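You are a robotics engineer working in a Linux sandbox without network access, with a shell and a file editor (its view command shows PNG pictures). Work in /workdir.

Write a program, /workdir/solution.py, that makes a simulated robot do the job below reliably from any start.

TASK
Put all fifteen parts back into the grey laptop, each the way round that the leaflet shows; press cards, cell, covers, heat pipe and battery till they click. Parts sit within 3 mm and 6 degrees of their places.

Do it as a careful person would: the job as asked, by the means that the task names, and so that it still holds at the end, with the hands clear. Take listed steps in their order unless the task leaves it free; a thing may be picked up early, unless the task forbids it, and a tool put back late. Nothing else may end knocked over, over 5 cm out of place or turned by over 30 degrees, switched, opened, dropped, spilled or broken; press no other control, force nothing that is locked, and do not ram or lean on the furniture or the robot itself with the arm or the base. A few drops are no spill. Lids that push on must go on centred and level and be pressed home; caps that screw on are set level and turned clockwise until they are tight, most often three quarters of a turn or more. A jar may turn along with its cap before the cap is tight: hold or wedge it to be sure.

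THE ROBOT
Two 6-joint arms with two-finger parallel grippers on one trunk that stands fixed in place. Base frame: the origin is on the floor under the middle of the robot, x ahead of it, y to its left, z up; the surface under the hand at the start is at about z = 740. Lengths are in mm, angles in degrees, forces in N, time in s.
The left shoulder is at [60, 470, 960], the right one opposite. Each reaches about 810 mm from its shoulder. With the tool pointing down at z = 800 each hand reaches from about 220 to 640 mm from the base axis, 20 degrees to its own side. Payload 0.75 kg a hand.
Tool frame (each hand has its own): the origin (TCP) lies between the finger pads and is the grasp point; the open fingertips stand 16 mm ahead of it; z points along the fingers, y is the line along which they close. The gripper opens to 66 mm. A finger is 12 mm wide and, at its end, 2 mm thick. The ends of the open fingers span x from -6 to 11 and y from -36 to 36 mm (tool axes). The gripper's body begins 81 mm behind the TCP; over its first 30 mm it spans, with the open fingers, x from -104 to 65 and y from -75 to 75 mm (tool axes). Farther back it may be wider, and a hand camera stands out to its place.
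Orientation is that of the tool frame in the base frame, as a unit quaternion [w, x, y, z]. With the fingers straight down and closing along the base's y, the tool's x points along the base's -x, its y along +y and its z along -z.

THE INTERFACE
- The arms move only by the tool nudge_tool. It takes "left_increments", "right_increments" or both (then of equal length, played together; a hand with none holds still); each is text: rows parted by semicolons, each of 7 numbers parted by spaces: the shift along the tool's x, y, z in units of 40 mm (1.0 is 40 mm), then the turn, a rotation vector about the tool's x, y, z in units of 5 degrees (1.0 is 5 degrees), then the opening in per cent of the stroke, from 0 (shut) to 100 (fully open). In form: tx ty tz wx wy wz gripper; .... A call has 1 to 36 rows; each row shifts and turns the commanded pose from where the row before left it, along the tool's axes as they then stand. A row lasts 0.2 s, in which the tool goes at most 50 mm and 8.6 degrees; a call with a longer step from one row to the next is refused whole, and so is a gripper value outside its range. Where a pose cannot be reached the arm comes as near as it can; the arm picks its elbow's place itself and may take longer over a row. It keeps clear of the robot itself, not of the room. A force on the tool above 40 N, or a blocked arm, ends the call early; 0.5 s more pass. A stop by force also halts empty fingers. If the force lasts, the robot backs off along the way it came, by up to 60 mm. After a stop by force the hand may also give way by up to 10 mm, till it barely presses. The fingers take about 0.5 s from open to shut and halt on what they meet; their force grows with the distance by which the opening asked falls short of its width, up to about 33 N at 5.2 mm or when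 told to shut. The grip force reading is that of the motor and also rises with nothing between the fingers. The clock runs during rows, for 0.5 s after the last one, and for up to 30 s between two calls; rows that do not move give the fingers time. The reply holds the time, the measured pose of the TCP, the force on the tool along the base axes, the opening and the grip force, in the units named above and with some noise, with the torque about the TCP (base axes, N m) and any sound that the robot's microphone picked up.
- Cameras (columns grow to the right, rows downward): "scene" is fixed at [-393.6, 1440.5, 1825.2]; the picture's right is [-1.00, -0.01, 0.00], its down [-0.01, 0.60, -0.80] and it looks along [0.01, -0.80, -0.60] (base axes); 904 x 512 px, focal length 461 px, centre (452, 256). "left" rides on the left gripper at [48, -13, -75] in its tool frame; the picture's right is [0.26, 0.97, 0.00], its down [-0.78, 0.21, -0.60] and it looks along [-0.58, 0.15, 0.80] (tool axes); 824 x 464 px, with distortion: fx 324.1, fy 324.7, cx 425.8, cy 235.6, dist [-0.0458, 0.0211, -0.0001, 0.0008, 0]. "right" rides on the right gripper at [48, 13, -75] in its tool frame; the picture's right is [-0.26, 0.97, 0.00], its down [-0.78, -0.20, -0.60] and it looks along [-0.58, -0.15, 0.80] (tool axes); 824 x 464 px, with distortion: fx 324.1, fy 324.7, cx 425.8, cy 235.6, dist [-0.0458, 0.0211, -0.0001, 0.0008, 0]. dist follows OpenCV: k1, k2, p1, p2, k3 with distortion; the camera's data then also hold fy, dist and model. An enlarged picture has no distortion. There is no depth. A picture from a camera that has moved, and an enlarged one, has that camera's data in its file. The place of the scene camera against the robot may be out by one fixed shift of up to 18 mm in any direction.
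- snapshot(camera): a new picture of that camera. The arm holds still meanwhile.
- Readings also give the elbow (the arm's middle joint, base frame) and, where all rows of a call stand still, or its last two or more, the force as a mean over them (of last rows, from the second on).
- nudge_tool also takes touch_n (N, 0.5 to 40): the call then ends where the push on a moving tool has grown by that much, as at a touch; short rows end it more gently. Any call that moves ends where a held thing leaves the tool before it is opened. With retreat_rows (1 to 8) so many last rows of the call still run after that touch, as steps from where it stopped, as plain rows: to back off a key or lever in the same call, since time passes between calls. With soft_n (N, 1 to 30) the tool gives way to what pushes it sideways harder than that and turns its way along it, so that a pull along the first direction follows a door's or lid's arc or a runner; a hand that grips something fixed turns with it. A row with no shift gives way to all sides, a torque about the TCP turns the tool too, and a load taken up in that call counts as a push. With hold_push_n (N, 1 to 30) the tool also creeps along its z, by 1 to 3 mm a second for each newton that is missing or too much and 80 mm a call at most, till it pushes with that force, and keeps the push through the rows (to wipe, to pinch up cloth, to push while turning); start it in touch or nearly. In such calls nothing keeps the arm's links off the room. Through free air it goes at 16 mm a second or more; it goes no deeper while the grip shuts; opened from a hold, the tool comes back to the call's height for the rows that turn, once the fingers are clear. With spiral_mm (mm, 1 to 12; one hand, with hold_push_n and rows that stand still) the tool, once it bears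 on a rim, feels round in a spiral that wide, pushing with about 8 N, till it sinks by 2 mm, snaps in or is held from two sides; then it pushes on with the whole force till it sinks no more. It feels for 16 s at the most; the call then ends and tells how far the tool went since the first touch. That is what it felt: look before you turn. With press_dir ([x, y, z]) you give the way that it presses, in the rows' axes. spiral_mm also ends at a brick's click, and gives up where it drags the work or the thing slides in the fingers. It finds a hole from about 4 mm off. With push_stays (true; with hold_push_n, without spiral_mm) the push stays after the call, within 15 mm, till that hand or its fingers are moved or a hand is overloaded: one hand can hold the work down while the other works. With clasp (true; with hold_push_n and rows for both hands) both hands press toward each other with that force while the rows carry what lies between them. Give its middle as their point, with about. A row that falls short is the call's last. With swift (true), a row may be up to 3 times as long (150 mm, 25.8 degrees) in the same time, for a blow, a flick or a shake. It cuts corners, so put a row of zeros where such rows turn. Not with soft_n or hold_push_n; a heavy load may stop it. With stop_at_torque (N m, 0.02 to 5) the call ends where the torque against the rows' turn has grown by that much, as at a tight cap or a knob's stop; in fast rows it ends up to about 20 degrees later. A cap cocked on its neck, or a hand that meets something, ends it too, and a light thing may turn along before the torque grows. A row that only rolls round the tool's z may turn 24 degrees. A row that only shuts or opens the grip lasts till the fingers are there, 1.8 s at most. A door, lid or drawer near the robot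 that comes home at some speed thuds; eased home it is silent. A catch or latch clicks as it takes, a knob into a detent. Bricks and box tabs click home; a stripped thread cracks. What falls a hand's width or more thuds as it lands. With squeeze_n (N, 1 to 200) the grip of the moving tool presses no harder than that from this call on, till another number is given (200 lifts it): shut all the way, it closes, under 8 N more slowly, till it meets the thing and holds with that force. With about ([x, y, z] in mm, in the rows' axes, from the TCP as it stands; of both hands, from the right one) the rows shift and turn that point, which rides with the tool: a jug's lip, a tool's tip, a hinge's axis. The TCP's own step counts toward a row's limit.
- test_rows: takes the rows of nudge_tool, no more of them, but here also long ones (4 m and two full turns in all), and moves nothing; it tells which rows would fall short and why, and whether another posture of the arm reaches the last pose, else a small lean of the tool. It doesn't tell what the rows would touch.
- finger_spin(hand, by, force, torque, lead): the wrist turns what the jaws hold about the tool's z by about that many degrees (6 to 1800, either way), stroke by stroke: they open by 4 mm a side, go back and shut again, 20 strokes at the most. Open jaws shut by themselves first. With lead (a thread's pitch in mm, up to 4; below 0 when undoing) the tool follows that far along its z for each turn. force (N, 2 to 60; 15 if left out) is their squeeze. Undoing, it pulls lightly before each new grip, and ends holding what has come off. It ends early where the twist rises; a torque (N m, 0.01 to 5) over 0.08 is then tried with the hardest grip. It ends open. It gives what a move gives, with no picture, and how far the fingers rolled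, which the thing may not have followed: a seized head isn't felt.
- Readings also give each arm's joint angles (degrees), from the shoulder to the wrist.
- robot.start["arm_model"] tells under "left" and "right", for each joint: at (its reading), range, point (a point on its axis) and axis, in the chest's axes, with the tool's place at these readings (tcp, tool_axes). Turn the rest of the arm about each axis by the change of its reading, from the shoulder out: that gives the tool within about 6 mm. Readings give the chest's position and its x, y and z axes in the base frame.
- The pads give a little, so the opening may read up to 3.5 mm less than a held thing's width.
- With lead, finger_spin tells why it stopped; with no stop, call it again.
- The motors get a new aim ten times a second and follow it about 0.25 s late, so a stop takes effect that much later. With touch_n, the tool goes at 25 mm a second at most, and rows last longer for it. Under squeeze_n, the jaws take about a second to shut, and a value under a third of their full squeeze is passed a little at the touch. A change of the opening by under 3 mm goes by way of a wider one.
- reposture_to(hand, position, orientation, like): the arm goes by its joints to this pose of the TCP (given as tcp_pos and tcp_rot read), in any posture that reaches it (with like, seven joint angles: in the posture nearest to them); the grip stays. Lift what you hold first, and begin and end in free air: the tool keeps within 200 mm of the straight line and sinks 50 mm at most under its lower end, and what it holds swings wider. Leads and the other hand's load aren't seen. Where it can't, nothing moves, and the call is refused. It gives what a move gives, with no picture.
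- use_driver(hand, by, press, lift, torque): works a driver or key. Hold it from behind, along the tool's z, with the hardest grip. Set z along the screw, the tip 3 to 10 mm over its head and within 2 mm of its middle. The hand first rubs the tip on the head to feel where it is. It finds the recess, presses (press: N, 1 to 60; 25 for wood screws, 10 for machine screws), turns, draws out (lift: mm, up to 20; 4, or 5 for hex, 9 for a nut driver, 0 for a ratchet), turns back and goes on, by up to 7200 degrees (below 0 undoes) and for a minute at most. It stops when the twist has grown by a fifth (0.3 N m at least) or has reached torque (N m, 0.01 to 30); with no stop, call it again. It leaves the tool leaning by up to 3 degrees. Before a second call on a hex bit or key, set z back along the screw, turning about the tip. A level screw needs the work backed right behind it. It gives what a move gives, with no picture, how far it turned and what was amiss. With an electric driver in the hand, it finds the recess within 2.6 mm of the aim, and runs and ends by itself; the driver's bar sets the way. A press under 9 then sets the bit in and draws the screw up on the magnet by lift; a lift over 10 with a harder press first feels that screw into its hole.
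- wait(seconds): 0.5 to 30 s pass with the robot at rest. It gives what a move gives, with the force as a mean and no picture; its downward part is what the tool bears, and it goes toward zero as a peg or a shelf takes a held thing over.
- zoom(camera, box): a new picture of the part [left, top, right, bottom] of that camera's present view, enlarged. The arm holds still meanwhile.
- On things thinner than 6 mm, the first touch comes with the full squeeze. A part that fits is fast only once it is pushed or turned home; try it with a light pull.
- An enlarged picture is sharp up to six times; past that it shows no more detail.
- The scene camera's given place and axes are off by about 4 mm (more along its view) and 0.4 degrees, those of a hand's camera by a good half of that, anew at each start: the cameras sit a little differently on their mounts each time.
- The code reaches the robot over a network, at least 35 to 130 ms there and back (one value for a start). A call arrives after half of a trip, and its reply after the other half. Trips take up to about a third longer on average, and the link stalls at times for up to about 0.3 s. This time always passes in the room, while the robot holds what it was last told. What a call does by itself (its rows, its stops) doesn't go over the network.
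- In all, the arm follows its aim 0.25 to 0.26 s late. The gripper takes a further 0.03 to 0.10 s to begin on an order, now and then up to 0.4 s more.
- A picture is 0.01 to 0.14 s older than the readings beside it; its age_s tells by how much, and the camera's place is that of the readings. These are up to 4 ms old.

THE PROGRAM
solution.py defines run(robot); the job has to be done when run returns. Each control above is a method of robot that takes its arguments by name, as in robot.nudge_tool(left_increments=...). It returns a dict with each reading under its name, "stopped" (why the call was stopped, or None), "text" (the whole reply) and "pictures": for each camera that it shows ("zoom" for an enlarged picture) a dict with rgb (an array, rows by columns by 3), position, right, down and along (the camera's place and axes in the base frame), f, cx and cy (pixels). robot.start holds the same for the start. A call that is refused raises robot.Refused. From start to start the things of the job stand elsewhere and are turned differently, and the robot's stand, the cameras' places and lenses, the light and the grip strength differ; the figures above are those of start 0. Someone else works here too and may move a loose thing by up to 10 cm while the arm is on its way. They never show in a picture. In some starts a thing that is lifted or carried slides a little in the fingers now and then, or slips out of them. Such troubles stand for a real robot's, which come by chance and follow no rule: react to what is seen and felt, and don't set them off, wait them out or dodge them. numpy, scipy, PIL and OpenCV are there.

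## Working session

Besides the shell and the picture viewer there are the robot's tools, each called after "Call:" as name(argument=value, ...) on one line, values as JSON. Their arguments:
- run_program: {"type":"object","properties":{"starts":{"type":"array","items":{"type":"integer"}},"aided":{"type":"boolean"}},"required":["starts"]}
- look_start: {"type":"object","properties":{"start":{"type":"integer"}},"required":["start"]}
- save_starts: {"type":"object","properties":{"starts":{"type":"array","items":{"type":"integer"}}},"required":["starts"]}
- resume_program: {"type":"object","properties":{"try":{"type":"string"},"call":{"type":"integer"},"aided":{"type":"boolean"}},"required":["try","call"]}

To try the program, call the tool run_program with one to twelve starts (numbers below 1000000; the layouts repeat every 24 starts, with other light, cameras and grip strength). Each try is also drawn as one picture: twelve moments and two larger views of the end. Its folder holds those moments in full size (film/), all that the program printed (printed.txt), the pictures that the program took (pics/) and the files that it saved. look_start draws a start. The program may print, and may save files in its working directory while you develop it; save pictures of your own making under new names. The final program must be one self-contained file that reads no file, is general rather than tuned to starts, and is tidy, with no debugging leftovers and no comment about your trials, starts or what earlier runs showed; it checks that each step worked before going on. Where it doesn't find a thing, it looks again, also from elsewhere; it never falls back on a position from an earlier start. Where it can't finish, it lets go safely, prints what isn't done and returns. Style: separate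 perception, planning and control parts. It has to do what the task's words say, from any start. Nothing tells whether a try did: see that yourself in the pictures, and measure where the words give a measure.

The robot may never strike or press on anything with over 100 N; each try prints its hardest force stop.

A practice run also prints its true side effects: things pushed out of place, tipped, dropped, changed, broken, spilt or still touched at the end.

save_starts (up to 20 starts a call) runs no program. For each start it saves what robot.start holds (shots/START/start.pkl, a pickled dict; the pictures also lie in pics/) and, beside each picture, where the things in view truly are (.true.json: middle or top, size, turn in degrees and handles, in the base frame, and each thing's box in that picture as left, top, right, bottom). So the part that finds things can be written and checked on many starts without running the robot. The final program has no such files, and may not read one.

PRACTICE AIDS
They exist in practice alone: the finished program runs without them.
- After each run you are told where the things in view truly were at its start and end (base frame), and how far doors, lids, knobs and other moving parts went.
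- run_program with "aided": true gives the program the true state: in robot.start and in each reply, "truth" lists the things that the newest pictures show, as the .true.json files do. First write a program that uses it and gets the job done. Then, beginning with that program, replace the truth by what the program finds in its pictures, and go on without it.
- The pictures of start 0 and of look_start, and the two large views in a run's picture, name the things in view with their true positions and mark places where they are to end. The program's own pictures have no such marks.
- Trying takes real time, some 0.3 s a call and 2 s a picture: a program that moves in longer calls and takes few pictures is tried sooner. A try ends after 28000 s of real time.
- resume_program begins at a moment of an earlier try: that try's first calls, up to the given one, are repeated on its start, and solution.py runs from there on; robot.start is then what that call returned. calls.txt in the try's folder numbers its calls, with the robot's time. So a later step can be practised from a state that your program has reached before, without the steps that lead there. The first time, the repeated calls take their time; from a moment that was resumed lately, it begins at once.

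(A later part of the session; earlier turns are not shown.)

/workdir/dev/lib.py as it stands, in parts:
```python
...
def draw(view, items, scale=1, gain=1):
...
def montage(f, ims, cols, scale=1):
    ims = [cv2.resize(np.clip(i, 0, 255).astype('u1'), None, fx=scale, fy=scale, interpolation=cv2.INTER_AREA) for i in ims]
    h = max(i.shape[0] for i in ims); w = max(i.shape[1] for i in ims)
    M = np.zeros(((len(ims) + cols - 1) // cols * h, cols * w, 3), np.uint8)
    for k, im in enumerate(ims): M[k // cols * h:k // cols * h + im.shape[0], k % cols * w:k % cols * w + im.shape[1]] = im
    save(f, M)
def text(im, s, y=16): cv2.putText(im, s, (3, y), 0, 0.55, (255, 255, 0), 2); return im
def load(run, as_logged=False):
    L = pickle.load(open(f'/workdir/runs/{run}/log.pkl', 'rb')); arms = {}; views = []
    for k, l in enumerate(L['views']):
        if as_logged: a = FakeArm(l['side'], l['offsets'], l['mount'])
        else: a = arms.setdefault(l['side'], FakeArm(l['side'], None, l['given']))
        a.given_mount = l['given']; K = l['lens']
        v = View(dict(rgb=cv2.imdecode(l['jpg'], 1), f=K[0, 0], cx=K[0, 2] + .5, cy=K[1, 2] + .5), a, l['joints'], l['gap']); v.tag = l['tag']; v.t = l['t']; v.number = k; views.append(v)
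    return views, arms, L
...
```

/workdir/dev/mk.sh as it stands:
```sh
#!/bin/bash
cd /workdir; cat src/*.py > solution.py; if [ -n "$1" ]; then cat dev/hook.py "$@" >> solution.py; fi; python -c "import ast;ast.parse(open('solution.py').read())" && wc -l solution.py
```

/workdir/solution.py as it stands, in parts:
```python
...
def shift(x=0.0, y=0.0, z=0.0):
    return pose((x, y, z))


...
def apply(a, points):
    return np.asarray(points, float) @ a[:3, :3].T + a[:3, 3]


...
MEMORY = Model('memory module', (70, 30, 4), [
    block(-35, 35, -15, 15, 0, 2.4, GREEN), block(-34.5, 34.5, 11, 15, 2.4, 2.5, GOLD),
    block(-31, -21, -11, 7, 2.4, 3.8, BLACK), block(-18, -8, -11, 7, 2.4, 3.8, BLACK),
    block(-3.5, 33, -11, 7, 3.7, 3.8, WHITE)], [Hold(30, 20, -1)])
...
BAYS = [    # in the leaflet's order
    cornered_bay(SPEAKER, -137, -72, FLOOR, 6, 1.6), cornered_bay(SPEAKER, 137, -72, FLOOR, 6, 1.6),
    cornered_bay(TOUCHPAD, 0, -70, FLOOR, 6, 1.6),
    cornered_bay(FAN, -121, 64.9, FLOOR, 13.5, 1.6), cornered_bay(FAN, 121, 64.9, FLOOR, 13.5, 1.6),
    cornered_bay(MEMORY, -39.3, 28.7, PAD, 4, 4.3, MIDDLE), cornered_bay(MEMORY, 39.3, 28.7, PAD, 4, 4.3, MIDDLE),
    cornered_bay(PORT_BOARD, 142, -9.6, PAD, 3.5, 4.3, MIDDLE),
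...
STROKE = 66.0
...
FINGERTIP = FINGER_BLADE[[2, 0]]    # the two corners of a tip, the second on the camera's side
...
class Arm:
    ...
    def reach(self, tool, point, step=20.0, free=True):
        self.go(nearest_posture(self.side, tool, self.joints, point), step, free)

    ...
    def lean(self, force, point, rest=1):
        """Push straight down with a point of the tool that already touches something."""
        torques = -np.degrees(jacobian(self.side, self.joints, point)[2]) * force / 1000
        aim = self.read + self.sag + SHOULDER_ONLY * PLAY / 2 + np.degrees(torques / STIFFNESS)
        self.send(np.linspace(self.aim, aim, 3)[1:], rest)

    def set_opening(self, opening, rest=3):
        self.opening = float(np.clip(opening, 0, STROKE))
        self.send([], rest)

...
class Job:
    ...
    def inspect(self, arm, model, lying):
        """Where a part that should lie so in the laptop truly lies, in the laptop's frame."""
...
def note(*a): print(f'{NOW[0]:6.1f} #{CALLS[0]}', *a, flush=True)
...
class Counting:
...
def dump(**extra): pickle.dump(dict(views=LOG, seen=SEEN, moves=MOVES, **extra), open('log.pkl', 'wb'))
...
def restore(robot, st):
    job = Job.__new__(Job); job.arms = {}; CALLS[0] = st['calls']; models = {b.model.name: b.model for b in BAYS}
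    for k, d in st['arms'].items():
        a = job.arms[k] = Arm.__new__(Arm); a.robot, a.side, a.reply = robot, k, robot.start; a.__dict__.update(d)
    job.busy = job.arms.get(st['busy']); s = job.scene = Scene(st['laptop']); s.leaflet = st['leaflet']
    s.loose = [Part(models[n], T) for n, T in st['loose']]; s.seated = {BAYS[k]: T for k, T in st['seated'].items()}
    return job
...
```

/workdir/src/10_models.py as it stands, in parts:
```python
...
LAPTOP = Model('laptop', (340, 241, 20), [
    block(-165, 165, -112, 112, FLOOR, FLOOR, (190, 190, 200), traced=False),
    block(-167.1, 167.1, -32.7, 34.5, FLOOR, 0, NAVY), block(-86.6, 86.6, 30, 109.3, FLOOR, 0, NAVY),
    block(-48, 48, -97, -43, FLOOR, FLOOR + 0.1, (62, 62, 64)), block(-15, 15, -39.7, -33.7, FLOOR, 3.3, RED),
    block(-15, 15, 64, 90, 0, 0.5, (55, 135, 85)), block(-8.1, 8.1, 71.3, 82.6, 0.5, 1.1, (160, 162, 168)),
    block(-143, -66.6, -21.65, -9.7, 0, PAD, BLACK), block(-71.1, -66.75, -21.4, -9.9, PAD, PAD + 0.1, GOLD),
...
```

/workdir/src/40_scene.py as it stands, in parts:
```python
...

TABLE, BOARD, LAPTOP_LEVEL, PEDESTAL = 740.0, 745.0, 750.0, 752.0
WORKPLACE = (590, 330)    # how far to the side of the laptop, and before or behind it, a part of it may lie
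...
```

```bash
cd /workdir; cat runs/010_start11/printed.txt | cut -c1-260; ls runs/010_start11; cat dev/refine.py
```

```text
  47.5 #28 calibrated [444.78  26.48 751.74] [0.48 0.47 0.39 0.36 0.68 0.62 0.59 0.4  0.55] [array([-1.19,  0.16, -0.64,  0.98,  3.03, -0.28]), array([ 1.19,  0.28, -0.58, -1.69, -0.99, -0.81])]
  47.5 #28 leaflet [ 65. 230. -10.] 14
  47.5 #28 heat pipe [253.61  40.8  752.  ] -84
  47.5 #28 shield [ 300.81 -249.96  750.23] -94
  47.5 #28 battery [276.44 375.11 744.96] 78
  47.5 #28 heat spreader [461.02 313.64 752.  ] -108
  47.5 #28 touchpad [413.15 444.86 747.66] -106
  47.5 #28 memory module [ 362.46 -236.12  751.98] -89
  47.5 #28 speaker [568.62 372.51 743.78] -110
  47.5 #28 fan [ 599.33 -401.19  745.13] -102
  47.5 #28 memory module [ 361.78 -339.48  752.  ] -92
  47.5 #28 fan [381.31 326.1  746.32] -102
  47.5 #28 drive card [493.15 423.46 749.62] -105
  47.5 #28 port board [ 520.49 -291.16  752.  ] -88
  47.5 #28 wireless card [519.32 270.73 752.  ] -106
  47.5 #28 clock cell [538.24 334.28 746.5 ] -157
  47.5 #28 speaker left cost 0.2 pitch 7 spin 0 24
  82.2 #30   sight speaker 13 1.0 326 [-0.5  -2.79  1.54] [-1.25 -2.38  0.  ]
  83.6 #32   sight speaker 14 0.99 327 [-0.24 -0.36  0.11] [ 0.08 -1.31 -0.07]
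  87.2 #36   sight speaker 15 0.99 327 [ 0.16 -0.09  0.06] [-0.07  0.26  0.01]
  87.2 #36   down 1.42 [ 1.46 -1.   -1.78 -0.24 -0.    0.42]
  88.4 #37   down [-0.8   0.99  0.53  0.27  0.63 -0.53]
  90.0 #38   gap 22.8 28.9
  91.4 #40   sight speaker 16 0.99 251 [0.01 0.13 0.49] [-0.38  0.98  0.09]
  91.4 #40   put 0.0 True [-137.   -72.    -2.3] 0
  95.1 #42   sight speaker 17 0.97 255 [-0.03 -0.19  0.05] [ 0.06 -1.09  0.09]
  95.1 #42   laptop [  0.93 453.2 ] [-0.05 -1.88  0.93] [ 0.05 -0.17 -0.05]
  96.7 #44   sight speaker 18 0.97 252 [-0.09  0.04 -0.  ] [-0.8  -0.06 -0.12]
  96.7 #44   laptop [  0.92 351.75] [ 0.02 -0.42 -0.71] [-0.1   0.49  0.11]
  96.7 #44   over 1.59 [ 2.83 -2.11  5.71 -0.15 -1.22  0.25]
 100.0 #47   crept 0.5321668746811641
 100.0 #48   sight speaker 19 0.98 251 [ 0.06 -0.03 -0.09] [ 0.15 -0.22 -0.06]
 100.0 #48   laptop [  0.94 369.75] [ 0.19  0.4  -0.22] [-0.01 -0.04 -0.03]
 100.0 #48   over 0.65 [ 1.   -0.43  1.39  0.29 -0.68 -0.14]
 101.6 #50   sight speaker 20 0.91 252 [-0.18  0.52  0.44] [-0.92  2.81  0.15]
 101.6 #50   laptop [  0.92 349.16] [ 0.15 -0.07 -0.07] [-0.01  0.07  0.02]
 101.6 #50   landed [-0.08 -0.02  0.78] [-1.22  2.23 -0.18] 
 104.9 #53   sight speaker 21 0.97 305 [-0.08 -0.41  0.2 ] [-1.41  0.73 -0.06]
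 104.9 #53   lies [  0.95 456.97] [ 0.41 -0.07  0.19] [-1.41  0.73 -0.06]
 104.9 #53 touchpad left cost 3.3 pitch 14 spin 0 54
 109.1 #55   sight touchpad 22 0.98 324 [ 2.11 -5.05  5.26] [1.65 0.68 0.03]
 110.5 #57   sight touchpad 23 0.99 299 [ 0.25 -0.46  0.39] [-0.59  0.15 -0.14]
 114.0 #61   sight touchpad 24 0.96 297 [-0.11  0.39 -0.01] [-0.43 -0.13  0.07]
 114.0 #61   down 0.92 [-2.54 -0.07 -0.47  0.24  0.82  0.18]
 116.2 #63   down [-0.26  1.24 -0.04  0.06  0.23 -0.11]
 117.9 #64   gap 52.9 28.8
 119.3 #66   sight touchpad 25 1.0 267 [-0.5  -0.94  0.28] [0.13 0.13 0.29]
 119.3 #66   put 2.2 True [  0.  -70.   -2.3] 0
 124.1 #68   sight touchpad 26 0.96 267 [-0.    0.05 -0.02] [ 0.01  0.08 -0.07]
 124.1 #68   laptop [  0.84 848.62] [0.15 1.13 0.6 ] [-0.04 -0.03  0.04]
 125.6 #70   sight touchpad 27 0.95 267 [-0.   -0.02 -0.02] [-0.08  0.17 -0.04]
 125.6 #70   laptop [  0.78 895.62] [ 0.17 -0.43  0.16] [ 0.03  0.01 -0.09]
 125.6 #70   over 1.46 [ 1.46 -0.42  0.11 -0.33 -0.53 -0.08]
 127.9 #72   crept 0.4623350757367443
 127.9 #73   sight touchpad 28 0.95 267 [ 0.   -0.01  0.01] [-0.02 -0.02  0.  ]
 127.9 #73   laptop [  0.82 882.59] [-0.17  0.15 -0.34] [ 0.02  0.01 -0.01]
 127.9 #73   over 0.68 [ 0.25 -0.97  1.36 -0.33  0.11  0.02]
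 129.4 #75   sight touchpad 29 0.98 267 [-0.    0.01  0.08] [ 0.2  -0.08  0.05]
 129.4 #75   laptop [  0.78 842.24] [ 0.04 -0.02  0.11] [-0.04 -0.01 -0.01]
 129.4 #75   landed [-0.22  0.03  1.98] [ 0.49  0.08 -0.04] 
 132.7 #78   sight touchpad 30 0.97 331 [-0.06  0.24  0.31] [1.5  0.63 0.16]
 132.7 #78   lies [   0.84 1076.51] [-0.24 -0.07  0.31] [1.5  0.63 0.16]
 132.7 #78 fan right cost 0.0 pitch 14 spin 0 54
 142.8 #82   sight fan 31 0.98 328 [-0.61 -0.14 -2.35] [-0.34 -0.66 -0.13]
 144.2 #84   sight fan 32 0.98 327 [-0.01 -0.41  0.21] [-0.   -0.22  0.04]
 146.6 #87   sight fan 33 0.95 307 [0.   0.32 0.11] [ 0.16  0.29 -0.03]
 146.6 #87   down 0.78 [ 3.76 -2.41  2.21 -0.14 -0.31 -0.39]
 148.9 #89   down [-0.14 -0.19 -0.12 -2.28  0.26  0.01]
 150.5 #90   gap 53.1 29.2
 152.0 #92   sight fan 34 0.95 280 [-0.14 -0.47 -0.09] [ 0.15 -0.13  0.05]
 152.0 #92   put 0.0 True [121.   64.9  -2.3] 0
 155.8 #94   sight fan 35 0.95 280 [0.05 0.03 0.11] [ 0.3   0.23 -0.02]
 155.8 #94   laptop [  0.71 738.46] [-1.15  1.59 -0.42] [ 0.25 -0.04  0.05]
 157.9 #96   sight fan 36 0.94 280 [-0.06 -0.01 -0.12] [-0.25 -0.   -0.01]
 157.9 #96   laptop [  0.72 654.78] [0.73 0.   0.97] [0.95 0.03 0.09]
 157.9 #96   over 1.82 [ 1.46 -0.71 -0.86 -0.44 -0.98 -0.28]
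 162.9 #100   crept 1.1005922616804125
 162.9 #101   sight fan 37 0.92 280 [0.05 0.01 0.01] [ 0.3  -0.18  0.09]
 162.9 #101   laptop [  0.75 632.77] [-0.71 -0.1  -0.74] [-1.03  0.11 -0.05]
 162.9 #101   over 1.28 [ 0.81  0.79 -0.57 -0.47  0.19 -0.1 ]
 168.0 #105   crept 0.9339670208386173
 168.0 #106   sight fan 38 0.91 280 [-0.03 -0.    0.  ] [-0.17  0.1  -0.04]
 168.0 #106   laptop [  0.68 652.85] [ 0.9  -0.05  1.28] [ 0.96  0.08 -0.12]
 168.0 #106   over 1.35 [ 1.52  0.17  1.44 -1.24 -1.39 -0.06]
 173.3 #110   crept 1.0372205734269286
 173.3 #111   sight fan 39 0.91 280 [-0.01 -0.03 -0.11] [-0.08 -0.15 -0.06]
 173.3 #111   laptop [  0.73 668.87] [-0.73  0.01 -1.26] [-0.89 -0.1   0.13]
 173.3 #111   over 1.43 [ 0.31  0.57 -2.05 -0.98 -1.06 -0.19]
 178.5 #115   crept 1.2003664347565428
 178.5 #116   sight fan 40 0.92 280 [0.03 0.04 0.09] [0.16 0.06 0.04]
 178.5 #116   laptop [  0.72 664.73] [-0.25  0.15  0.1 ] [-0.12 -0.01 -0.  ]
 178.5 #116   over 1.1 [ 0.58  0.57 -0.11 -0.83 -1.54 -0.4 ]
 181.7 #118   crept 1.0743918782880835
 182.9 #120   sight fan 41 0.89 281 [-0.08  0.    0.03] [-0.54 -0.16 -0.17]
 182.9 #120   laptop [  0.8  632.99] [ 0.23 -0.04 -0.14] [ 0.    0.03 -0.02]
 182.9 #120   landed [-0.11  0.68  3.15] [-1.92  1.13 -0.09] 
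 186.3 #123   sight fan 42 0.95 328 [ 1.2  -0.29  0.37] [-1.72 -0.96 -0.27]
 186.3 #123   lies [  0.7  747.08] [0.27 1.2  0.36] [-1.72 -0.96 -0.27]
 186.3 #123 memory module right cost 0.2 pitch 21 spin 0 30
 190.8 #125   sight memory module 43 0.96 488 [1.66 0.16 2.2 ] [ 0.23 -0.28 -0.87]
 192.1 #127   sight memory module 44 0.92 476 [ 0.13  0.04 -0.45] [-0.32  0.31 -0.07]
 194.6 #130   sight memory module 45 0.93 489 [-0.08 -0.25 -0.04] [-0.08 -0.17  0.05]
 194.6 #130   down 1.02 [ 0.75 -1.68 -1.69 -0.79  0.22  0.08]
 195.8 #131   down [-1.22  0.25  0.46  0.88  0.53  0.08]
 197.5 #132   gap 28.9 29.4
 198.9 #134   sight memory module 46 0.91 427 [-0.04 -0.01  0.2 ] [ 0.76 -0.01 -0.08]
 198.9 #134   put 0.8 True [39.3  28.7   1.95] 0
 202.9 #136   sight memory module 47 0.91 423 [-0.04 -0.04  0.2 ] [-0.92 -0.04  0.04]
 202.9 #136   laptop [   0.79 1105.94] [ 0.22 -0.42  0.15] [-0.41  0.08 -0.  ]
 204.4 #138   sight memory module 48 0.91 422 [-0.01 -0.    0.01] [-0.61  0.19 -0.01]
 204.4 #138   laptop [   0.78 1061.44] [-0.23  0.    0.23] [-0.04 -0.04 -0.01]
 204.4 #138   over 2.54 [-0.75 -3.14 -3.04 -0.67  0.02 -0.14]
 209.0 #142   crept 1.1936406108211466
 209.0 #143   sight memory module 49 0.9 423 [-0.    0.01 -0.01] [ 0.02  0.26 -0.05]
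 209.0 #143   laptop [  0.79 964.06] [ 0.03  0.   -0.04] [-0.02 -0.06  0.01]
 209.0 #143   over 2.08 [ 2.3   0.19  0.85 -0.25 -0.45 -0.31]
 213.5 #147   crept 0.870961584422667
 213.5 #148   sight memory module 50 0.9 422 [ 0.01 -0.01  0.11] [ 0.2  -0.15 -0.03]
 213.5 #148   laptop [  0.79 923.09] [ 0.11 -0.15  0.21] [-0.01 -0.03 -0.  ]
 213.5 #148   over 0.77 [ 1.06  0.77  2.17  0.34 -0.3   0.05]
 214.8 #150   sight memory module 51 0.89 423 [-0.01 -0.   -0.1 ] [-0.02 -0.13 -0.01]
 214.8 #150   laptop [  0.79 887.47] [ 0.08  0.02 -0.15] [-0.02  0.    0.01]
 214.8 #150   landed [ 0.17 -0.74  1.87] [-0.09 -0.33  0.29] 
 218.1 #153   sight memory module 52 0.9 489 [-0.48 -0.08  1.95] [-1.51 -0.08  0.43]
 218.1 #153   lies [   0.82 1307.9 ] [ 0.09 -0.49  1.94] [-1.51 -0.08  0.43]
 224.5 #158   press 2 [ 1.65 -1.37  1.82] [-13.3, -13.2, 6.5] chest axes: [[1.0, 0.0, 0.0001], [0.0, 1.0, 0.0], [-0.0001, 0.0, 1.0]]
 225.7 #159   press 5 [ 1.71 -1.38  1.65] [-14.3, -14.3, 8.7] chest axes: [[1.0, 0.0, 0.0001], [0.0, 1.0, 0.0], [-0.0001, 0.0, 1.0]]
 227.0 #160   press 8 [ 1.94 -1.49  1.53] [-14.6, -12.5, 10.7] chest axes: [[1.0, 0.0, 0.0001], [0.0, 1.0, -0.0001], [-0.0001, 0.0001, 1.0]]
 228.2 #161   press 11 [ 2.08 -1.67  1.49] [-1.1, 3.2, 13.7] chest axes: [[1.0, 0.0, 0.0002], [0.0, 1.0, -0.0001], [-0.0002, 0.0001, 1.0]]
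 229.4 #162   press 14 [ 2.57 -1.88  1.44] [-12.4, -7.9, 15.0] chest axes: [[1.0, 0.0, 0.0002], [0.0, 1.0, -0.0002], [-0.0002, 0.0002, 1.0]]
 230.7 #163   press 18 [ 3.   -1.87  0.97] [8.8, 13.4, 18.0] chest axes: [[1.0, 0.0, 0.0002], [0.0, 1.0, -0.0002], [-0.0002, 0.0002, 1.0]]
 234.7 #167   sight memory module 53 0.91 489 [-0.23  0.09  0.86] [0.   0.45 0.42]
 234.7 #167   lies [   0.83 1540.76] [-0.09 -0.24  0.86] [0.   0.45 0.42]
calls.txt
film
film.png
log.pkl
pics
printed.txt
solution.py
import inspect
_src = open('/workdir/src/30_vision.py').read(); _src = _src[_src.index('def expected_edges'):_src.index('def measure_edges')]
_src = _src.replace('def expected_edges', 'def edges_meta').replace("flank & (height > prism.low + 0.5)])", "flank & (height > prism.low + 0.5), side, share, height == prism.high])").replace("rows[shown, 7])", "rows[shown, 7]), rows[shown]")
exec(_src)
def refine(build, p0, sigma, data, rounds=(2.0, 1.5, 1.0, 0.7, 0.7), spread=(3, 3, 3, 1, 1, 2), shared=None, floor=1.5):
    """data: list of [view, pose, covers]; shared: group ids with one pose (cameras then get small corrections)"""
    p0 = np.array(p0, float); p = p0.copy(); sigma = np.broadcast_to(np.array(sigma, float), p.shape); guess = [d[1] for d in data]
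    for mm in rounds:
        pr = build(p); H = np.diag(1 / sigma ** 2); g = (p0 - p) / sigma ** 2; back = []; allr = []
        prs = [build(p + 0.01 * e) for e in np.eye(len(p))]
        def pts(prisms, m):
            out = np.zeros((len(m), 3))
            for k in np.unique(m[:, 6]).astype(int):
                s = m[:, 6] == k; o = prisms[k].outline; sd = m[s, 9].astype(int) % len(o); t = m[s, 10:11]
                out[s] = np.c_[o[sd] * (1 - t) + o[(sd + 1) % len(o)] * t, np.where(m[s, 11] > 0, prisms[k].high, prisms[k].low)]
            return out
        for d, G in zip(data, guess):
            v, T = d[:2]; sc = v.lens[0, 0] / abs((inv(v.camera) @ T)[2, 3]); reach = round(max(floor, mm * sc) * 2) / 2
            e, m = edges_meta(v, pr, T, *d[2:3])
            if len(m) < 10: back.append(None); continue
            off, f = measure_edges(v.image, e, reach); C = inv(v.camera) @ T
            rays = apply(C, e.points); sl = (e.normals * (v.lens[:2, 2] - e.pixels)).sum(1)
            pull = np.c_[e.normals * v.lens[0, 0], sl] / rays[:, 2:] @ C[:3, :3]; A = np.c_[pull, np.radians(np.cross(e.points, pull))]
            B = np.array([((pts(q, m) - e.points) * pull).sum(1) * 100 for q in prs]).T
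            w = f / (1 + (off / (reach / 2)) ** 2) ** 2 / 1.0 * 0.3; S = np.array(spread, float); b = inv(T) @ G
            Haa = A.T @ (A * w[:, None]) + np.diag(1 / S ** 2); Hab = A.T @ (B * w[:, None]); ga = A.T @ (w * off) + np.r_[b[:3, 3], rotvec(b)] / S ** 2
            H += B.T @ (B * w[:, None]) - Hab.T @ np.linalg.solve(Haa, Hab); g += B.T @ (w * off) - Hab.T @ np.linalg.solve(Haa, ga); back.append((Haa, Hab, ga)); allr.append(np.where(f, abs(off), 9))
        dp = np.linalg.solve(H, g); p = p + dp
        for d, b in zip(data, back):
            if b: s = np.linalg.solve(b[0], b[2] - b[1] @ dp); d[1] = d[1] @ shift(*s[:3]) @ turn(*s[3:])
    r = np.concatenate(allr); print('   median px', np.median(r).round(2), 'within 1px', (r < 1).mean().round(2), len(r))
    return p, np.sqrt(np.diag(np.linalg.inv(H)))
def refine_named(build, P, data, fixed=(), sig=1.0, **kw):
    keys = list(P); p, sd = refine(lambda x: build(dict(zip(keys, x))), [P[k] for k in keys], [0.003 if k in fixed else sig for k in keys], data, **kw)
    print('   ', ', '.join(f'{k}={x:.2f}({s:.2f})' for k, x, s in zip(keys, p, sd) if k not in fixed)); return dict(zip(keys, p))
```

View /workdir/start0/pics/000_scene.png

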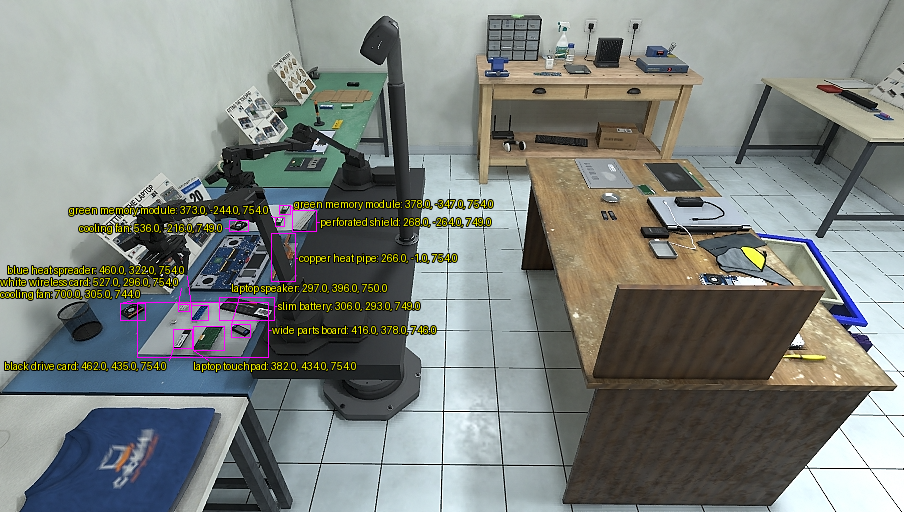

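```bash
cd /workdir; sed -n '150,170p' runs/010_start11/calls.txt | cut -c1-400; ls runs/010_start11/pics | tail -5; python - <<'E'
import pickle
d=pickle.load(open('/workdir/shots/0/start.pkl','rb'))
print(list(d)); print(d['text'])
E
```

```text
150 214.9 s zoom
151 216.5 s nudge_tool
152 218.1 s nudge_tool
153 218.2 s zoom
154 219.8 s nudge_tool
155 221.0 s nudge_tool
156 222.0 s nudge_tool
157 223.3 s nudge_tool
158 224.5 s nudge_tool
159 225.7 s nudge_tool
160 227.0 s nudge_tool
161 228.2 s nudge_tool
162 229.4 s nudge_tool
163 230.7 s nudge_tool
164 231.7 s nudge_tool
165 233.1 s nudge_tool
166 234.7 s nudge_tool
167 234.8 s zoom
173_zoom.png
177_zoom.json
177_zoom.png
192_zoom.json
192_zoom.png
['stopped', 'text', 'time_s', 'left_tcp_pos', 'left_tcp_rot', 'left_ft_force', 'left_ft_torque', 'left_finger_gap', 'left_grip_force', 'left_joint angles', 'left_elbow', 'right_tcp_pos', 'right_tcp_rot', 'right_ft_force', 'right_ft_torque', 'right_finger_gap', 'right_grip_force', 'right_joint angles', 'right_elbow', 'chest position', 'chest axes', 'pictures', 'arm_model']
time_s: 0.0
left_tcp_pos: [422.0, 396.1, 972.7]
left_tcp_rot: [-0.004, 0.002, 1.0, 0.002]
left_ft_force: [-0.3, 0.0, -0.3]
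left_ft_torque: [0.0, 0.05, 0.02]
left_finger_gap: 66.1
left_grip_force: 0.1
left_joint angles: [11.6, 4.4, 0.0, 101.4, -0.1, 74.7, 11.4]
left_elbow: [141.6, 452.8, 1255.1]
right_tcp_pos: [353.7, 2.2, 970.2]
right_tcp_rot: [-0.004, 0.0, 1.0, -0.006]
right_ft_force: [1.3, 2.4, 0.7]
right_ft_torque: [-0.06, 0.0, 0.02]
right_finger_gap: 66.0
right_grip_force: 0.1
right_joint angles: [58.1, 48.6, 0.0, 30.6, 0.0, 101.6, 58.0]
right_elbow: [200.4, -246.8, 1115.3]
chest position: [-0.1, -0.0, 960.1]
chest axes: [[1.0, -0.0002, 0.0], [0.0002, 1.0, 0.0], [0.0, 0.0, 1.0]]
```

```bash
cd /workdir; cat > dev/res.py <<'E'
"usage: res.py run state_index script  -> solution.py with the embedded state STATE"
import pickle, sys, base64, zlib, subprocess
L = pickle.load(open(f'/workdir/runs/{sys.argv[1]}/log.pkl', 'rb')); st = L['states'][int(sys.argv[2])]
open('/tmp/_state.py', 'w').write(f"STATE = pickle.loads(zlib.decompress(base64.b64decode('{base64.b64encode(zlib.compress(pickle.dumps(st))).decode()}')))\n")
subprocess.run(['/workdir/dev/mk.sh', '/tmp/_state.py', sys.argv[3]]); print('call', st['calls'])
E
python - <<'E'
import pickle,base64,zlib
L=pickle.load(open('/workdir/runs/010_start11/log.pkl','rb')); st=L['states'][3]
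m=[m for m in L['moves'] if abs(m['t']-223.3)<0.11][0]
a=st['arms']['right']; a.update(aim=m['aim'],read=m['read'],sag=m['sag'],opening=0,gap=m['gap']); st['calls']=157
open('/tmp/_state.py', 'w').write(f"STATE = pickle.loads(zlib.decompress(base64.b64decode('{base64.b64encode(zlib.compress(pickle.dumps(st))).decode()}')))\n")
E
cat > dev/x3.py <<'E'
def run(robot):
    job = restore(Counting(robot), STATE); arm = job.arms['right']
    low = min(FINGERTIP, key=lambda corner: apply(arm.tool, corner)[2])
    for force in (2, 5, 8, 11, 14, 16, 18, 21, 24, 27, 30):
        arm.lean(force, low)
        r = arm.reply
        note(force, apply(arm.tool, low), r['right_ft_force'], [l for l in r['text'].split('\n') if not l.startswith(('left_', 'right_', 'chest', 'time_s'))], [k for k in r if not k.startswith(('left_', 'right_', 'chest', 'time_s'))])
    arm.lean(0, low, 0)
    arm.reach(shift(z=25) @ arm.tool, low, 10)
    arm.set_opening(STROKE)
    job.inspect(arm, MEMORY, BAYS[6].seat)
    print(arm.reply['text'])
    dump()
E
dev/mk.sh /tmp/_state.py dev/x3.py
```

```text
1378 solution.py
```

Call:
resume_program(try="010_start11", call=157)

```text
start 11: the program ran to its end; ended at 240 s after 15 calls; force stops 0; side effects: none; picture: runs/011_start11/film.png
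truly, at the start (base frame, mm): laptop touchpad middle [410.0, 442.0, 754.0], turned -105.0 degrees; laptop speaker middle [564.0, 374.0, 750.0], turned 71.0 degrees; laptop speaker middle [223.0, -265.0, 748.0], turned -80.0 degrees; cooling fan middle [379.0, 326.0, 749.0], turned -101.0 degrees; cooling fan middle [605.0, -395.0, 744.0], turned -101.0 degrees; green memory module middle [368.0, -233.0, 754.0], turned -88.0 degrees; green memory module middle [368.0, -337.0, 754.0], turned -92.0 degrees; black drive card middle [488.0, 424.0, 754.0], turned -103.0 degrees; white wireless card middle [517.0, 273.0, 754.0], turned -105.0 degrees; clock cell middle [534.0, 336.0, 754.0], turned -105.0 degrees; red port board middle [525.0, -285.0, 756.0], turned -87.0 degrees; copper heat pipe middle [262.0, 43.0, 754.0], turned -83.0 degrees; blue heat spreader middle [459.0, 315.0, 754.0], turned -107.0 degrees; perforated shield middle [305.0, -248.0, 749.0], turned 86.0 degrees; slim battery middle [275.0, 375.0, 749.0], turned 78.0 degrees; wide parts board middle [430.0, 380.0, 746.0], turned -105.0 degrees
truly, at the end (base frame, mm): laptop touchpad middle [375.0, 30.0, 751.0], turned -90.0 degrees; laptop speaker middle [373.0, 165.0, 754.0], turned 90.0 degrees; laptop speaker middle [223.0, -265.0, 748.0], turned -80.0 degrees; cooling fan middle [379.0, 326.0, 749.0], turned -101.0 degrees; cooling fan middle [510.0, -91.0, 753.0], turned -90.0 degrees; green memory module middle [368.0, -233.0, 754.0], turned -88.0 degrees; green memory module middle [473.0, -9.0, 755.0], turned -89.0 degrees; black drive card middle [488.0, 424.0, 754.0], turned -103.0 degrees; white wireless card middle [517.0, 273.0, 754.0], turned -105.0 degrees; clock cell middle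 [534.0, 336.0, 754.0], turned -105.0 degrees; red port board middle [525.0, -285.0, 756.0], turned -87.0 degrees; copper heat pipe middle [262.0, 43.0, 754.0], turned -83.0 degrees; blue heat spreader middle [459.0, 315.0, 754.0], turned -107.0 degrees; perforated shield middle [305.0, -248.0, 749.0], turned 86.0 degrees; slim battery middle [275.0, 375.0, 749.0], turned 78.0 degrees; grey laptop middle [448.0, 30.0, 750.0], turned -90.0 degrees
joints allow a turn about the tool's z of", 'pictures']
 228.4 #162 14 [470.45 -15.33 758.63] [-1.7, 2.5, 15.8] ["right joints allow a turn about the tool's z of: [40.0, -300.0]"] ['stopped', 'text', "right joints allow a turn about the tool's z of", 'pictures']
 229.6 #163 16 [469.95 -15.81 758.6 ] [-6.6, -2.3, 17.1] ["right joints allow a turn about the tool's z of: [50.0, -300.0]"] ['stopped', 'text', "right joints allow a turn about the tool's z of", 'pictures']
 230.8 #164 18 [469.63 -16.16 758.59] [1.4, 4.6, 17.3] ["right joints allow a turn about the tool's z of: [50.0, -300.0]"] ['stopped', 'text', "right joints allow a turn about the tool's z of", 'pictures']
 232.1 #165 21 [469.54 -16.31 758.35] [-3.2, 2.2, 20.4] ["right joints allow a turn about the tool's z of: [40.0, -300.0]"] ['stopped', 'text', "right joints allow a turn about the tool's z of", 'pictures']
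 233.3 #166 24 [469.46 -16.52 758.26] [3.4, 7.6, 22.8] ["right joints allow a turn about the tool's z of: [40.0, -300.0]"] ['stopped', 'text', "right joints allow a turn about the tool's z of", 'pictures']
 234.5 #167 27 [469.17 -16.5  758.08] [1.0, 4.9, 24.3] ["right joints allow a turn about the tool's z of: [40.0, -300.0]"] ['stopped', 'text', "right joints allow a turn about the tool's z of", 'pictures']
 235.7 #168 30 [468.25 -17.79 758.29] [-0.5, -0.1, 25.7] ["right joints allow a turn about the tool's z of: [40.0, -300.0]"] ['stopped', 'text', "right joints allow a turn about the tool's z of", 'pictures']
 239.8 #172   sight memory module 0 0.9 489 [-0.25  0.21  0.69] [ 1.13 -0.06  0.59]
 239.8 #172   lies [   0.82 1509.95] [-0.21 -0.25  0.69] [ 1.13 -0.06  0.59]
time_s: 239.8
left_tcp_pos: [397.9, 538.1, 997.2]
left_tcp_rot: [0.1, 0.79, -0.591, 0.133]
left_ft_force: [0.8, 0.3, -0.3]
left_mean force: [0.87, 0.31, 0.01]
left_ft_torque: [0.03, 0.03, 0.02]
left_finger_gap: 58.7
left_grip_force: 0.1
left_joint angles: [-22.3, -1.0, 0.0, 105.4, 19.6, 78.3, 79.6]
left_elbow: [110.0, 487.9, 1263.4]
right_tcp_pos: [465.3, -7.4, 802.4]
right_tcp_rot: [-0.004, 0.634, 0.763, 0.123]
right_ft_force: [10.0, 10.8, -7.0]
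right_mean force: [10.73, 11.78, -7.23]
right_ft_torque: [0.35, -0.19, -0.03]
right_finger_gap: 66.0
right_grip_force: 0.2
right_joint angles: [48.5, 54.7, 0.0, 52.4, 1.0, 58.7, 127.5]
right_elbow: [249.1, -260.1, 1085.4]
right joints allow a turn about the tool's z of: [40.0, -300.0]
chest position: [0.2, 0.1, 960.0]
chest axes: [[1.0, 0.0, 0.0], [0.0, 1.0, 0.0], [0.0, 0.0, 1.0]]
```

```bash
cd /workdir; cat runs/011_start11/printed.txt | cut -c1-330 | head -20; cat runs/011_start11/calls.txt | tail -20; cat dev/truth.py
```

```text
 223.5 #158 2 [470.66 -14.27 759.31] [-15.8, -14.3, 6.5] ["right joints allow a turn about the tool's z of: [50.0, -300.0]"] ['stopped', 'text', "right joints allow a turn about the tool's z of", 'pictures']
 224.7 #159 5 [470.61 -14.65 758.95] [-2.4, -1.5, 10.9] ["right joints allow a turn about the tool's z of: [50.0, -300.0]"] ['stopped', 'text', "right joints allow a turn about the tool's z of", 'pictures']
 225.9 #160 8 [470.38 -14.92 758.94] [-14.5, -11.8, 10.4] ["right joints allow a turn about the tool's z of: [50.0, -300.0]"] ['stopped', 'text', "right joints allow a turn about the tool's z of", 'pictures']
 227.2 #161 11 [470.46 -15.26 758.88] [-8.9, -6.5, 12.0] ["right joints allow a turn about the tool's z of: [50.0, -300.0]"] ['stopped', 'text', "right joints allow a turn about the tool's z of", 'pictures']
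 228.4 #162 14 [470.45 -15.33 758.63] [-1.7, 2.5, 15.8] ["right joints allow a turn about the tool's z of: [40.0, -300.0]"] ['stopped', 'text', "right joints allow a turn about the tool's z of", 'pictures']
 229.6 #163 16 [469.95 -15.81 758.6 ] [-6.6, -2.3, 17.1] ["right joints allow a turn about the tool's z of: [50.0, -300.0]"] ['stopped', 'text', "right joints allow a turn about the tool's z of", 'pictures']
 230.8 #164 18 [469.63 -16.16 758.59] [1.4, 4.6, 17.3] ["right joints allow a turn about the tool's z of: [50.0, -300.0]"] ['stopped', 'text', "right joints allow a turn about the tool's z of", 'pictures']
 232.1 #165 21 [469.54 -16.31 758.35] [-3.2, 2.2, 20.4] ["right joints allow a turn about the tool's z of: [40.0, -300.0]"] ['stopped', 'text', "right joints allow a turn about the tool's z of", 'pictures']
 233.3 #166 24 [469.46 -16.52 758.26] [3.4, 7.6, 22.8] ["right joints allow a turn about the tool's z of: [40.0, -300.0]"] ['stopped', 'text', "right joints allow a turn about the tool's z of", 'pictures']
 234.5 #167 27 [469.17 -16.5  758.08] [1.0, 4.9, 24.3] ["right joints allow a turn about the tool's z of: [40.0, -300.0]"] ['stopped', 'text', "right joints allow a turn about the tool's z of", 'pictures']
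 235.7 #168 30 [468.25 -17.79 758.29] [-0.5, -0.1, 25.7] ["right joints allow a turn about the tool's z of: [40.0, -300.0]"] ['stopped', 'text', "right joints allow a turn about the tool's z of", 'pictures']
 239.8 #172   sight memory module 0 0.9 489 [-0.25  0.21  0.69] [ 1.13 -0.06  0.59]
 239.8 #172   lies [   0.82 1509.95] [-0.21 -0.25  0.69] [ 1.13 -0.06  0.59]
time_s: 239.8
left_tcp_pos: [397.9, 538.1, 997.2]
left_tcp_rot: [0.1, 0.79, -0.591, 0.133]
left_ft_force: [0.8, 0.3, -0.3]
left_mean force: [0.87, 0.31, 0.01]
left_ft_torque: [0.03, 0.03, 0.02]
left_finger_gap: 58.7
153 217.2 s zoom
154 218.8 s nudge_tool
155 220.0 s nudge_tool
156 221.0 s nudge_tool
157 222.3 s nudge_tool
158 223.5 s nudge_tool
159 224.7 s nudge_tool
160 225.9 s nudge_tool
161 227.2 s nudge_tool
162 228.4 s nudge_tool
163 229.6 s nudge_tool
164 230.8 s nudge_tool
165 232.1 s nudge_tool
166 233.3 s nudge_tool
167 234.5 s nudge_tool
168 235.7 s nudge_tool
169 236.8 s nudge_tool
170 238.2 s nudge_tool
171 239.8 s nudge_tool
172 239.9 s zoom
import json, glob, numpy as np
def truth(s):
    out = {}
    for f in sorted(glob.glob(f'/workdir/shots/{s}/pics/*.true.json')):
        d = json.load(open(f))
        for t in (d if isinstance(d, list) else d['things']): out[(t['name'], tuple(t['centre']))] = t
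    return list(out.values())
```

```bash
cd /workdir; cat > solution.py <<'E'
def run(robot):
    print(robot.start['text']); print(list(robot.start))
    for t in robot.start.get('truth', []): print(t)
    z = robot.zoom(camera='right', box=[0,0,824,464])
    print(z['text'])
    for t in z.get('truth', []): print(t)
E
```

```text
(no output)
```

Call:
resume_program(try="010_start11", call=157, aided=true)

```text
start 11: the program ran to its end; ended at 222 s after 1 calls; force stops 0; side effects: lp memory is still touched; picture: runs/012_start11/film.png
truly, at the start (base frame, mm): laptop touchpad middle [410.0, 442.0, 754.0], turned -105.0 degrees; laptop speaker middle [564.0, 374.0, 750.0], turned 71.0 degrees; laptop speaker middle [223.0, -265.0, 748.0], turned -80.0 degrees; cooling fan middle [379.0, 326.0, 749.0], turned -101.0 degrees; cooling fan middle [605.0, -395.0, 744.0], turned -101.0 degrees; green memory module middle [368.0, -233.0, 754.0], turned -88.0 degrees; green memory module middle [368.0, -337.0, 754.0], turned -92.0 degrees; black drive card middle [488.0, 424.0, 754.0], turned -103.0 degrees; white wireless card middle [517.0, 273.0, 754.0], turned -105.0 degrees; clock cell middle [534.0, 336.0, 754.0], turned -105.0 degrees; red port board middle [525.0, -285.0, 756.0], turned -87.0 degrees; copper heat pipe middle [262.0, 43.0, 754.0], turned -83.0 degrees; blue heat spreader middle [459.0, 315.0, 754.0], turned -107.0 degrees; perforated shield middle [305.0, -248.0, 749.0], turned 86.0 degrees; slim battery middle [275.0, 375.0, 749.0], turned 78.0 degrees; wide parts board middle [430.0, 380.0, 746.0], turned -105.0 degrees
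truly, at the end (base frame, mm): laptop touchpad middle [375.0, 30.0, 751.0], turned -90.0 degrees; laptop speaker middle [223.0, -265.0, 748.0], turned -80.0 degrees; cooling fan middle [379.0, 326.0, 749.0], turned -101.0 degrees; green memory module middle [368.0, -233.0, 754.0], turned -88.0 degrees; green memory module middle [473.0, -9.0, 755.0], turned -89.0 degrees; black drive card middle [488.0, 424.0, 754.0], turned -103.0 degrees; white wireless card middle [517.0, 273.0, 754.0], turned -105.0 degrees; clock cell middle [534.0, 336.0, 754.0], turned -105.0 degrees; red port board middle [525.0, -285.0, 756.0], turned -87.0 degrees; copper heat pipe middle [262.0, 43.0, 754.0], turned -83.0 degrees; blue heat spreader middle [459.0, 315.0, 754.0], turned -107.0 degrees; perforated shield middle [305.0, -248.0, 749.0], turned 86.0 degrees; slim battery middle [275.0, 375.0, 749.0], turned 78.0 degrees; grey laptop middle [448.0, 30.0, 750.0], turned -90.0 degrees; pipe rest middle [268.0, 44.0, 747.0], turned -83.0 degrees; narrow parts board middle [400.0, -285.0, 746.0], turned -90.0 degrees
}
{'name': 'narrow parts board', 'centre': [400.0, -285.0, 746.0], 'size': [216.0, 320.0, 12.0], 'yaw': -90.0, 'tilt': 0, 'foot_top_z': [740.0, 752.0]}
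0.97 times; it has an f, cx and cy of its own
{'name': 'laptop touchpad', 'centre': [375.0, 30.0, 751.0], 'size': [96.0, 54.0, 4.0], 'yaw': -90.0, 'tilt': 0, 'foot_top_z': [749.0, 753.0]}
{'name': 'laptop speaker', 'centre': [223.0, -265.0, 748.0], 'size': [24.0, 62.0, 10.0], 'yaw': -80.0, 'tilt': 6, 'foot_top_z': [740.0, 757.0]}
{'name': 'cooling fan', 'centre': [379.0, 326.0, 749.0], 'size': [54.0, 54.0, 9.0], 'yaw': -101.0, 'tilt': 0, 'foot_top_z': [745.0, 754.0]}
{'name': 'green memory module', 'centre': [368.0, -233.0, 754.0], 'size': [70.0, 30.0, 4.0], 'yaw': -88.0, 'tilt': 0, 'foot_top_z': [752.0, 756.0]}
{'name': 'green memory module', 'centre': [473.0, -9.0, 755.0], 'size': [70.0, 30.0, 4.0], 'yaw': -89.0, 'tilt': 0, 'foot_top_z': [754.0, 757.0]}
{'name': 'black drive card', 'centre': [488.0, 424.0, 754.0], 'size': [80.0, 22.0, 4.0], 'yaw': -103.0, 'tilt': 0, 'foot_top_z': [752.0, 756.0]}
{'name': 'white wireless card', 'centre': [517.0, 273.0, 754.0], 'size': [30.0, 22.0, 4.0], 'yaw': -105.0, 'tilt': 0, 'foot_top_z': [752.0, 756.0]}
{'name': 'clock cell', 'centre': [534.0, 336.0, 754.0], 'size': [20.0, 20.0, 3.0], 'yaw': -105.0, 'tilt': 0, 'foot_top_z': [752.0, 755.0]}
{'name': 'red port board', 'centre': [525.0, -285.0, 756.0], 'size': [44.0, 30.0, 8.0], 'yaw': -87.0, 'tilt': 0, 'foot_top_z': [752.0, 760.0]}
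{'name': 'copper heat pipe', 'centre': [262.0, 43.0, 754.0], 'size': [293.0, 52.0, 10.0], 'yaw': -83.0, 'tilt': 0, 'foot_top_z': [749.0, 759.0]}
{'name': 'blue heat spreader', 'centre': [459.0, 315.0, 754.0], 'size': [66.0, 22.0, 5.0], 'yaw': -107.0, 'tilt': 0, 'foot_top_z': [752.0, 757.0]}
{'name': 'perforated shield', 'centre': [305.0, -248.0, 749.0], 'size': [160.0, 40.0, 8.0], 'yaw': 86.0, 'tilt': 0, 'foot_top_z': [745.0, 753.0]}
{'name': 'slim battery', 'centre': [275.0, 375.0, 749.0], 'size': [196.0, 56.0, 9.0], 'yaw': 78.0, 'tilt': 0, 'foot_top_z': [745.0, 754.0]}
{'name': 'grey laptop', 'centre': [448.0, 30.0, 750.0], 'size': [340.0, 241.0, 20.0], 'yaw': -90.0, 'tilt': 0, 'foot_top_z': [740.0, 760.0]}
{'name': 'pipe rest', 'centre': [268.0, 44.0, 747.0], 'size': [190.0, 56.0, 15.0], 'yaw': -83.0, 'tilt': 0, 'foot_top_z': [740.0, 755.0]}
{'name': 'narrow parts board', 'centre': [400.0, -285.0, 746.0], 'size': [216.0, 320.0, 12.0], 'yaw': -90.0, 'tilt': 0, 'foot_top_z': [740.0, 752.0]}
```

```bash
cd /workdir; head -30 runs/012_start11/printed.txt | cut -c1-330
```

```text
time_s: 222.3
left_tcp_pos: [397.9, 538.1, 996.9]
left_tcp_rot: [0.1, 0.79, -0.59, 0.134]
left_ft_force: [1.6, -0.2, -0.7]
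left_ft_torque: [0.01, 0.03, -0.01]
left_finger_gap: 58.7
left_grip_force: 0.0
left_joint angles: [-22.3, -0.9, 0.0, 105.4, 19.6, 78.3, 79.6]
left_elbow: [112.3, 490.8, 1259.0]
right_tcp_pos: [469.2, -7.9, 773.6]
right_tcp_rot: [-0.106, 0.691, 0.702, 0.138]
right_ft_force: [-15.4, -15.5, 4.7]
right_ft_torque: [0.16, -0.07, -0.02]
right_finger_gap: 0.1
right_grip_force: 22.4
right_joint angles: [44.5, 56.9, 0.0, 55.0, 15.4, 53.1, 126.0]
right_elbow: [261.9, -268.2, 1075.8]
right joints allow a turn about the tool's z of: [50.0, -300.0]
chest position: [0.2, 0.1, 960.0]
chest axes: [[1.0, 0.0, 0.0], [0.0, 1.0, 0.0], [0.0, 0.0, 1.0]]
heard: snap
['stopped', 'text', 'time_s', 'left_tcp_pos', 'left_tcp_rot', 'left_ft_force', 'left_ft_torque', 'left_finger_gap', 'left_grip_force', 'left_joint angles', 'left_elbow', 'right_tcp_pos', 'right_tcp_rot', 'right_ft_force', 'right_ft_torque', 'right_finger_gap', 'right_grip_force', 'right_joint angles', 'right_elbow', "right joint
{'name': 'laptop touchpad', 'centre': [375.0, 30.0, 751.0], 'size': [96.0, 54.0, 4.0], 'yaw': -90.0, 'tilt': 0, 'foot_top_z': [749.0, 753.0]}
{'name': 'laptop speaker', 'centre': [223.0, -265.0, 748.0], 'size': [24.0, 62.0, 10.0], 'yaw': -80.0, 'tilt': 6, 'foot_top_z': [740.0, 757.0]}
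{'name': 'cooling fan', 'centre': [379.0, 326.0, 749.0], 'size': [54.0, 54.0, 9.0], 'yaw': -101.0, 'tilt': 0, 'foot_top_z': [745.0, 754.0]}
{'name': 'green memory module', 'centre': [368.0, -233.0, 754.0], 'size': [70.0, 30.0, 4.0], 'yaw': -88.0, 'tilt': 0, 'foot_top_z': [752.0, 756.0]}
{'name': 'green memory module', 'centre': [473.0, -9.0, 755.0], 'size': [70.0, 30.0, 4.0], 'yaw': -89.0, 'tilt': 0, 'foot_top_z': [754.0, 757.0]}
{'name': 'black drive card', 'centre': [488.0, 424.0, 754.0], 'size': [80.0, 22.0, 4.0], 'yaw': -103.0, 'tilt': 0, 'foot_top_z': [752.0, 756.0]}
{'name': 'white wireless card', 'centre': [517.0, 273.0, 754.0], 'size': [30.0, 22.0, 4.0], 'yaw': -105.0, 'tilt': 0, 'foot_top_z': [752.0, 756.0]}
{'name': 'clock cell', 'centre': [534.0, 336.0, 754.0], 'size': [20.0, 20.0, 3.0], 'yaw': -105.0, 'tilt': 0, 'foot_top_z': [752.0, 755.0]}
```

```bash
cd /workdir; sed -i 's/TABLE, BOARD, LAPTOP_LEVEL, PEDESTAL = 740.0, 745.0, 750.0, 752.0/TABLE, BOARD, LAPTOP_LEVEL, PEDESTAL = 740.0, 745.0, 751.3, 752.0/' src/40_scene.py; cut -c1-200 runs/010_start20/printed.txt | tail -32; cat > /tmp/v1.py <<'E'
exec(open('/workdir/dev/lib.py').read())
views, arms, L = load('010_start20', True)
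M = {b.model.name: b.model for b in BAYS}; M['laptop'] = LAPTOP
ims = [text(draw(views[k], [(M[n].prisms, T)]), f'{k} {n}') for k, n, T in L['seen'] if n == 'touchpad']
views, arms, L = load('010_start11', True)
ims += [text(draw(views[k], [(M[n].prisms, T)]), f'{k} {n}') for k, n, T in L['seen'] if n == 'touchpad' and k in (22, 24, 30)]
montage('/tmp/a.png', ims, 2)
E
python /tmp/v1.py
```

```text
 105.0 #56   laptop [  0.89 385.1 ] [-0.   -0.33  0.11] [-0.02 -0.08 -0.  ]
 105.0 #56   over 1.57 [ 0.44  1.61 -0.98  0.53  0.26  0.34]
 106.1 #57   crept 0.4339086185532164
 106.1 #58   sight speaker 21 0.92 253 [-0.29  0.08  0.39] [-1.67  0.78  0.25]
 106.1 #58   laptop [  0.87 366.64] [0.11 0.09 0.16] [-0.01 -0.04 -0.05]
 106.1 #58   over 1.18 [ 0.87 -0.08 -0.5  -0.84 -1.46 -0.37]
 110.2 #62   crept 1.1234331266999957
 110.2 #63   sight speaker 22 0.89 253 [ 0.1  -0.01 -0.18] [ 0.57 -0.09 -0.01]
 110.2 #63   laptop [  0.87 359.19] [ 0.   -0.17 -0.13] [0.02 0.11 0.05]
 110.2 #63   over 0.96 [ 0.96 -0.48  0.2  -0.46 -0.83  0.24]
 114.3 #67   crept 0.6814365908891982
 115.4 #69   sight speaker 23 0.88 253 [-0.09 -0.26  0.11] [-0.66 -1.53  0.13]
 115.4 #69   laptop [  0.72 353.98] [0.35 2.07 0.55] [-0.75  0.08  0.66]
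 115.4 #69   landed [ 1.5   0.18 -1.25] [-0.41 -1.45 -0.53] 
 118.8 #72   sight speaker 24 0.91 305 [ 0.3  -1.32 -2.77] [ 0.08  0.04 -0.27]
 118.8 #72   lies [  0.77 503.61] [ 1.34  0.31 -2.76] [ 0.08  0.04 -0.27]
 118.8 #72 touchpad left cost 3.3 pitch 14 spin 0 54
 123.6 #74   sight touchpad 25 0.8 337 [-1.7  -3.55  4.24] [ 8.35  0.3  -0.42]
 125.2 #76   sight touchpad 26 0.73 319 [-0.79  0.09 -0.58] [ 4.97  0.41 -0.2 ]
 128.9 #80   sight touchpad 27 0.68 277 [ 0.63  0.37 -2.67] [-2.53  9.13 -3.25]
 128.9 #80   down 1.13 [ 5.35  1.39  3.97 10.31  2.61 -0.66]
 132.0 #83   down [-1.1  -1.24 -0.78  7.77  0.11  3.9 ]
 133.7 #84   gap 0.2 16.8
Traceback (most recent call last):
  File "solution.py", line 1373, in run
    job.refit(BAYS[k])
    ~~~~~~~~~^^^^^^^^^
  File "solution.py", line 1313, in refit
    held = self.pick(errand, pick)
  File "solution.py", line 1224, in pick
    raise Trouble(f'the fingers missed the {model.name}')
<run_path>.Trouble: the fingers missed the touchpad
```

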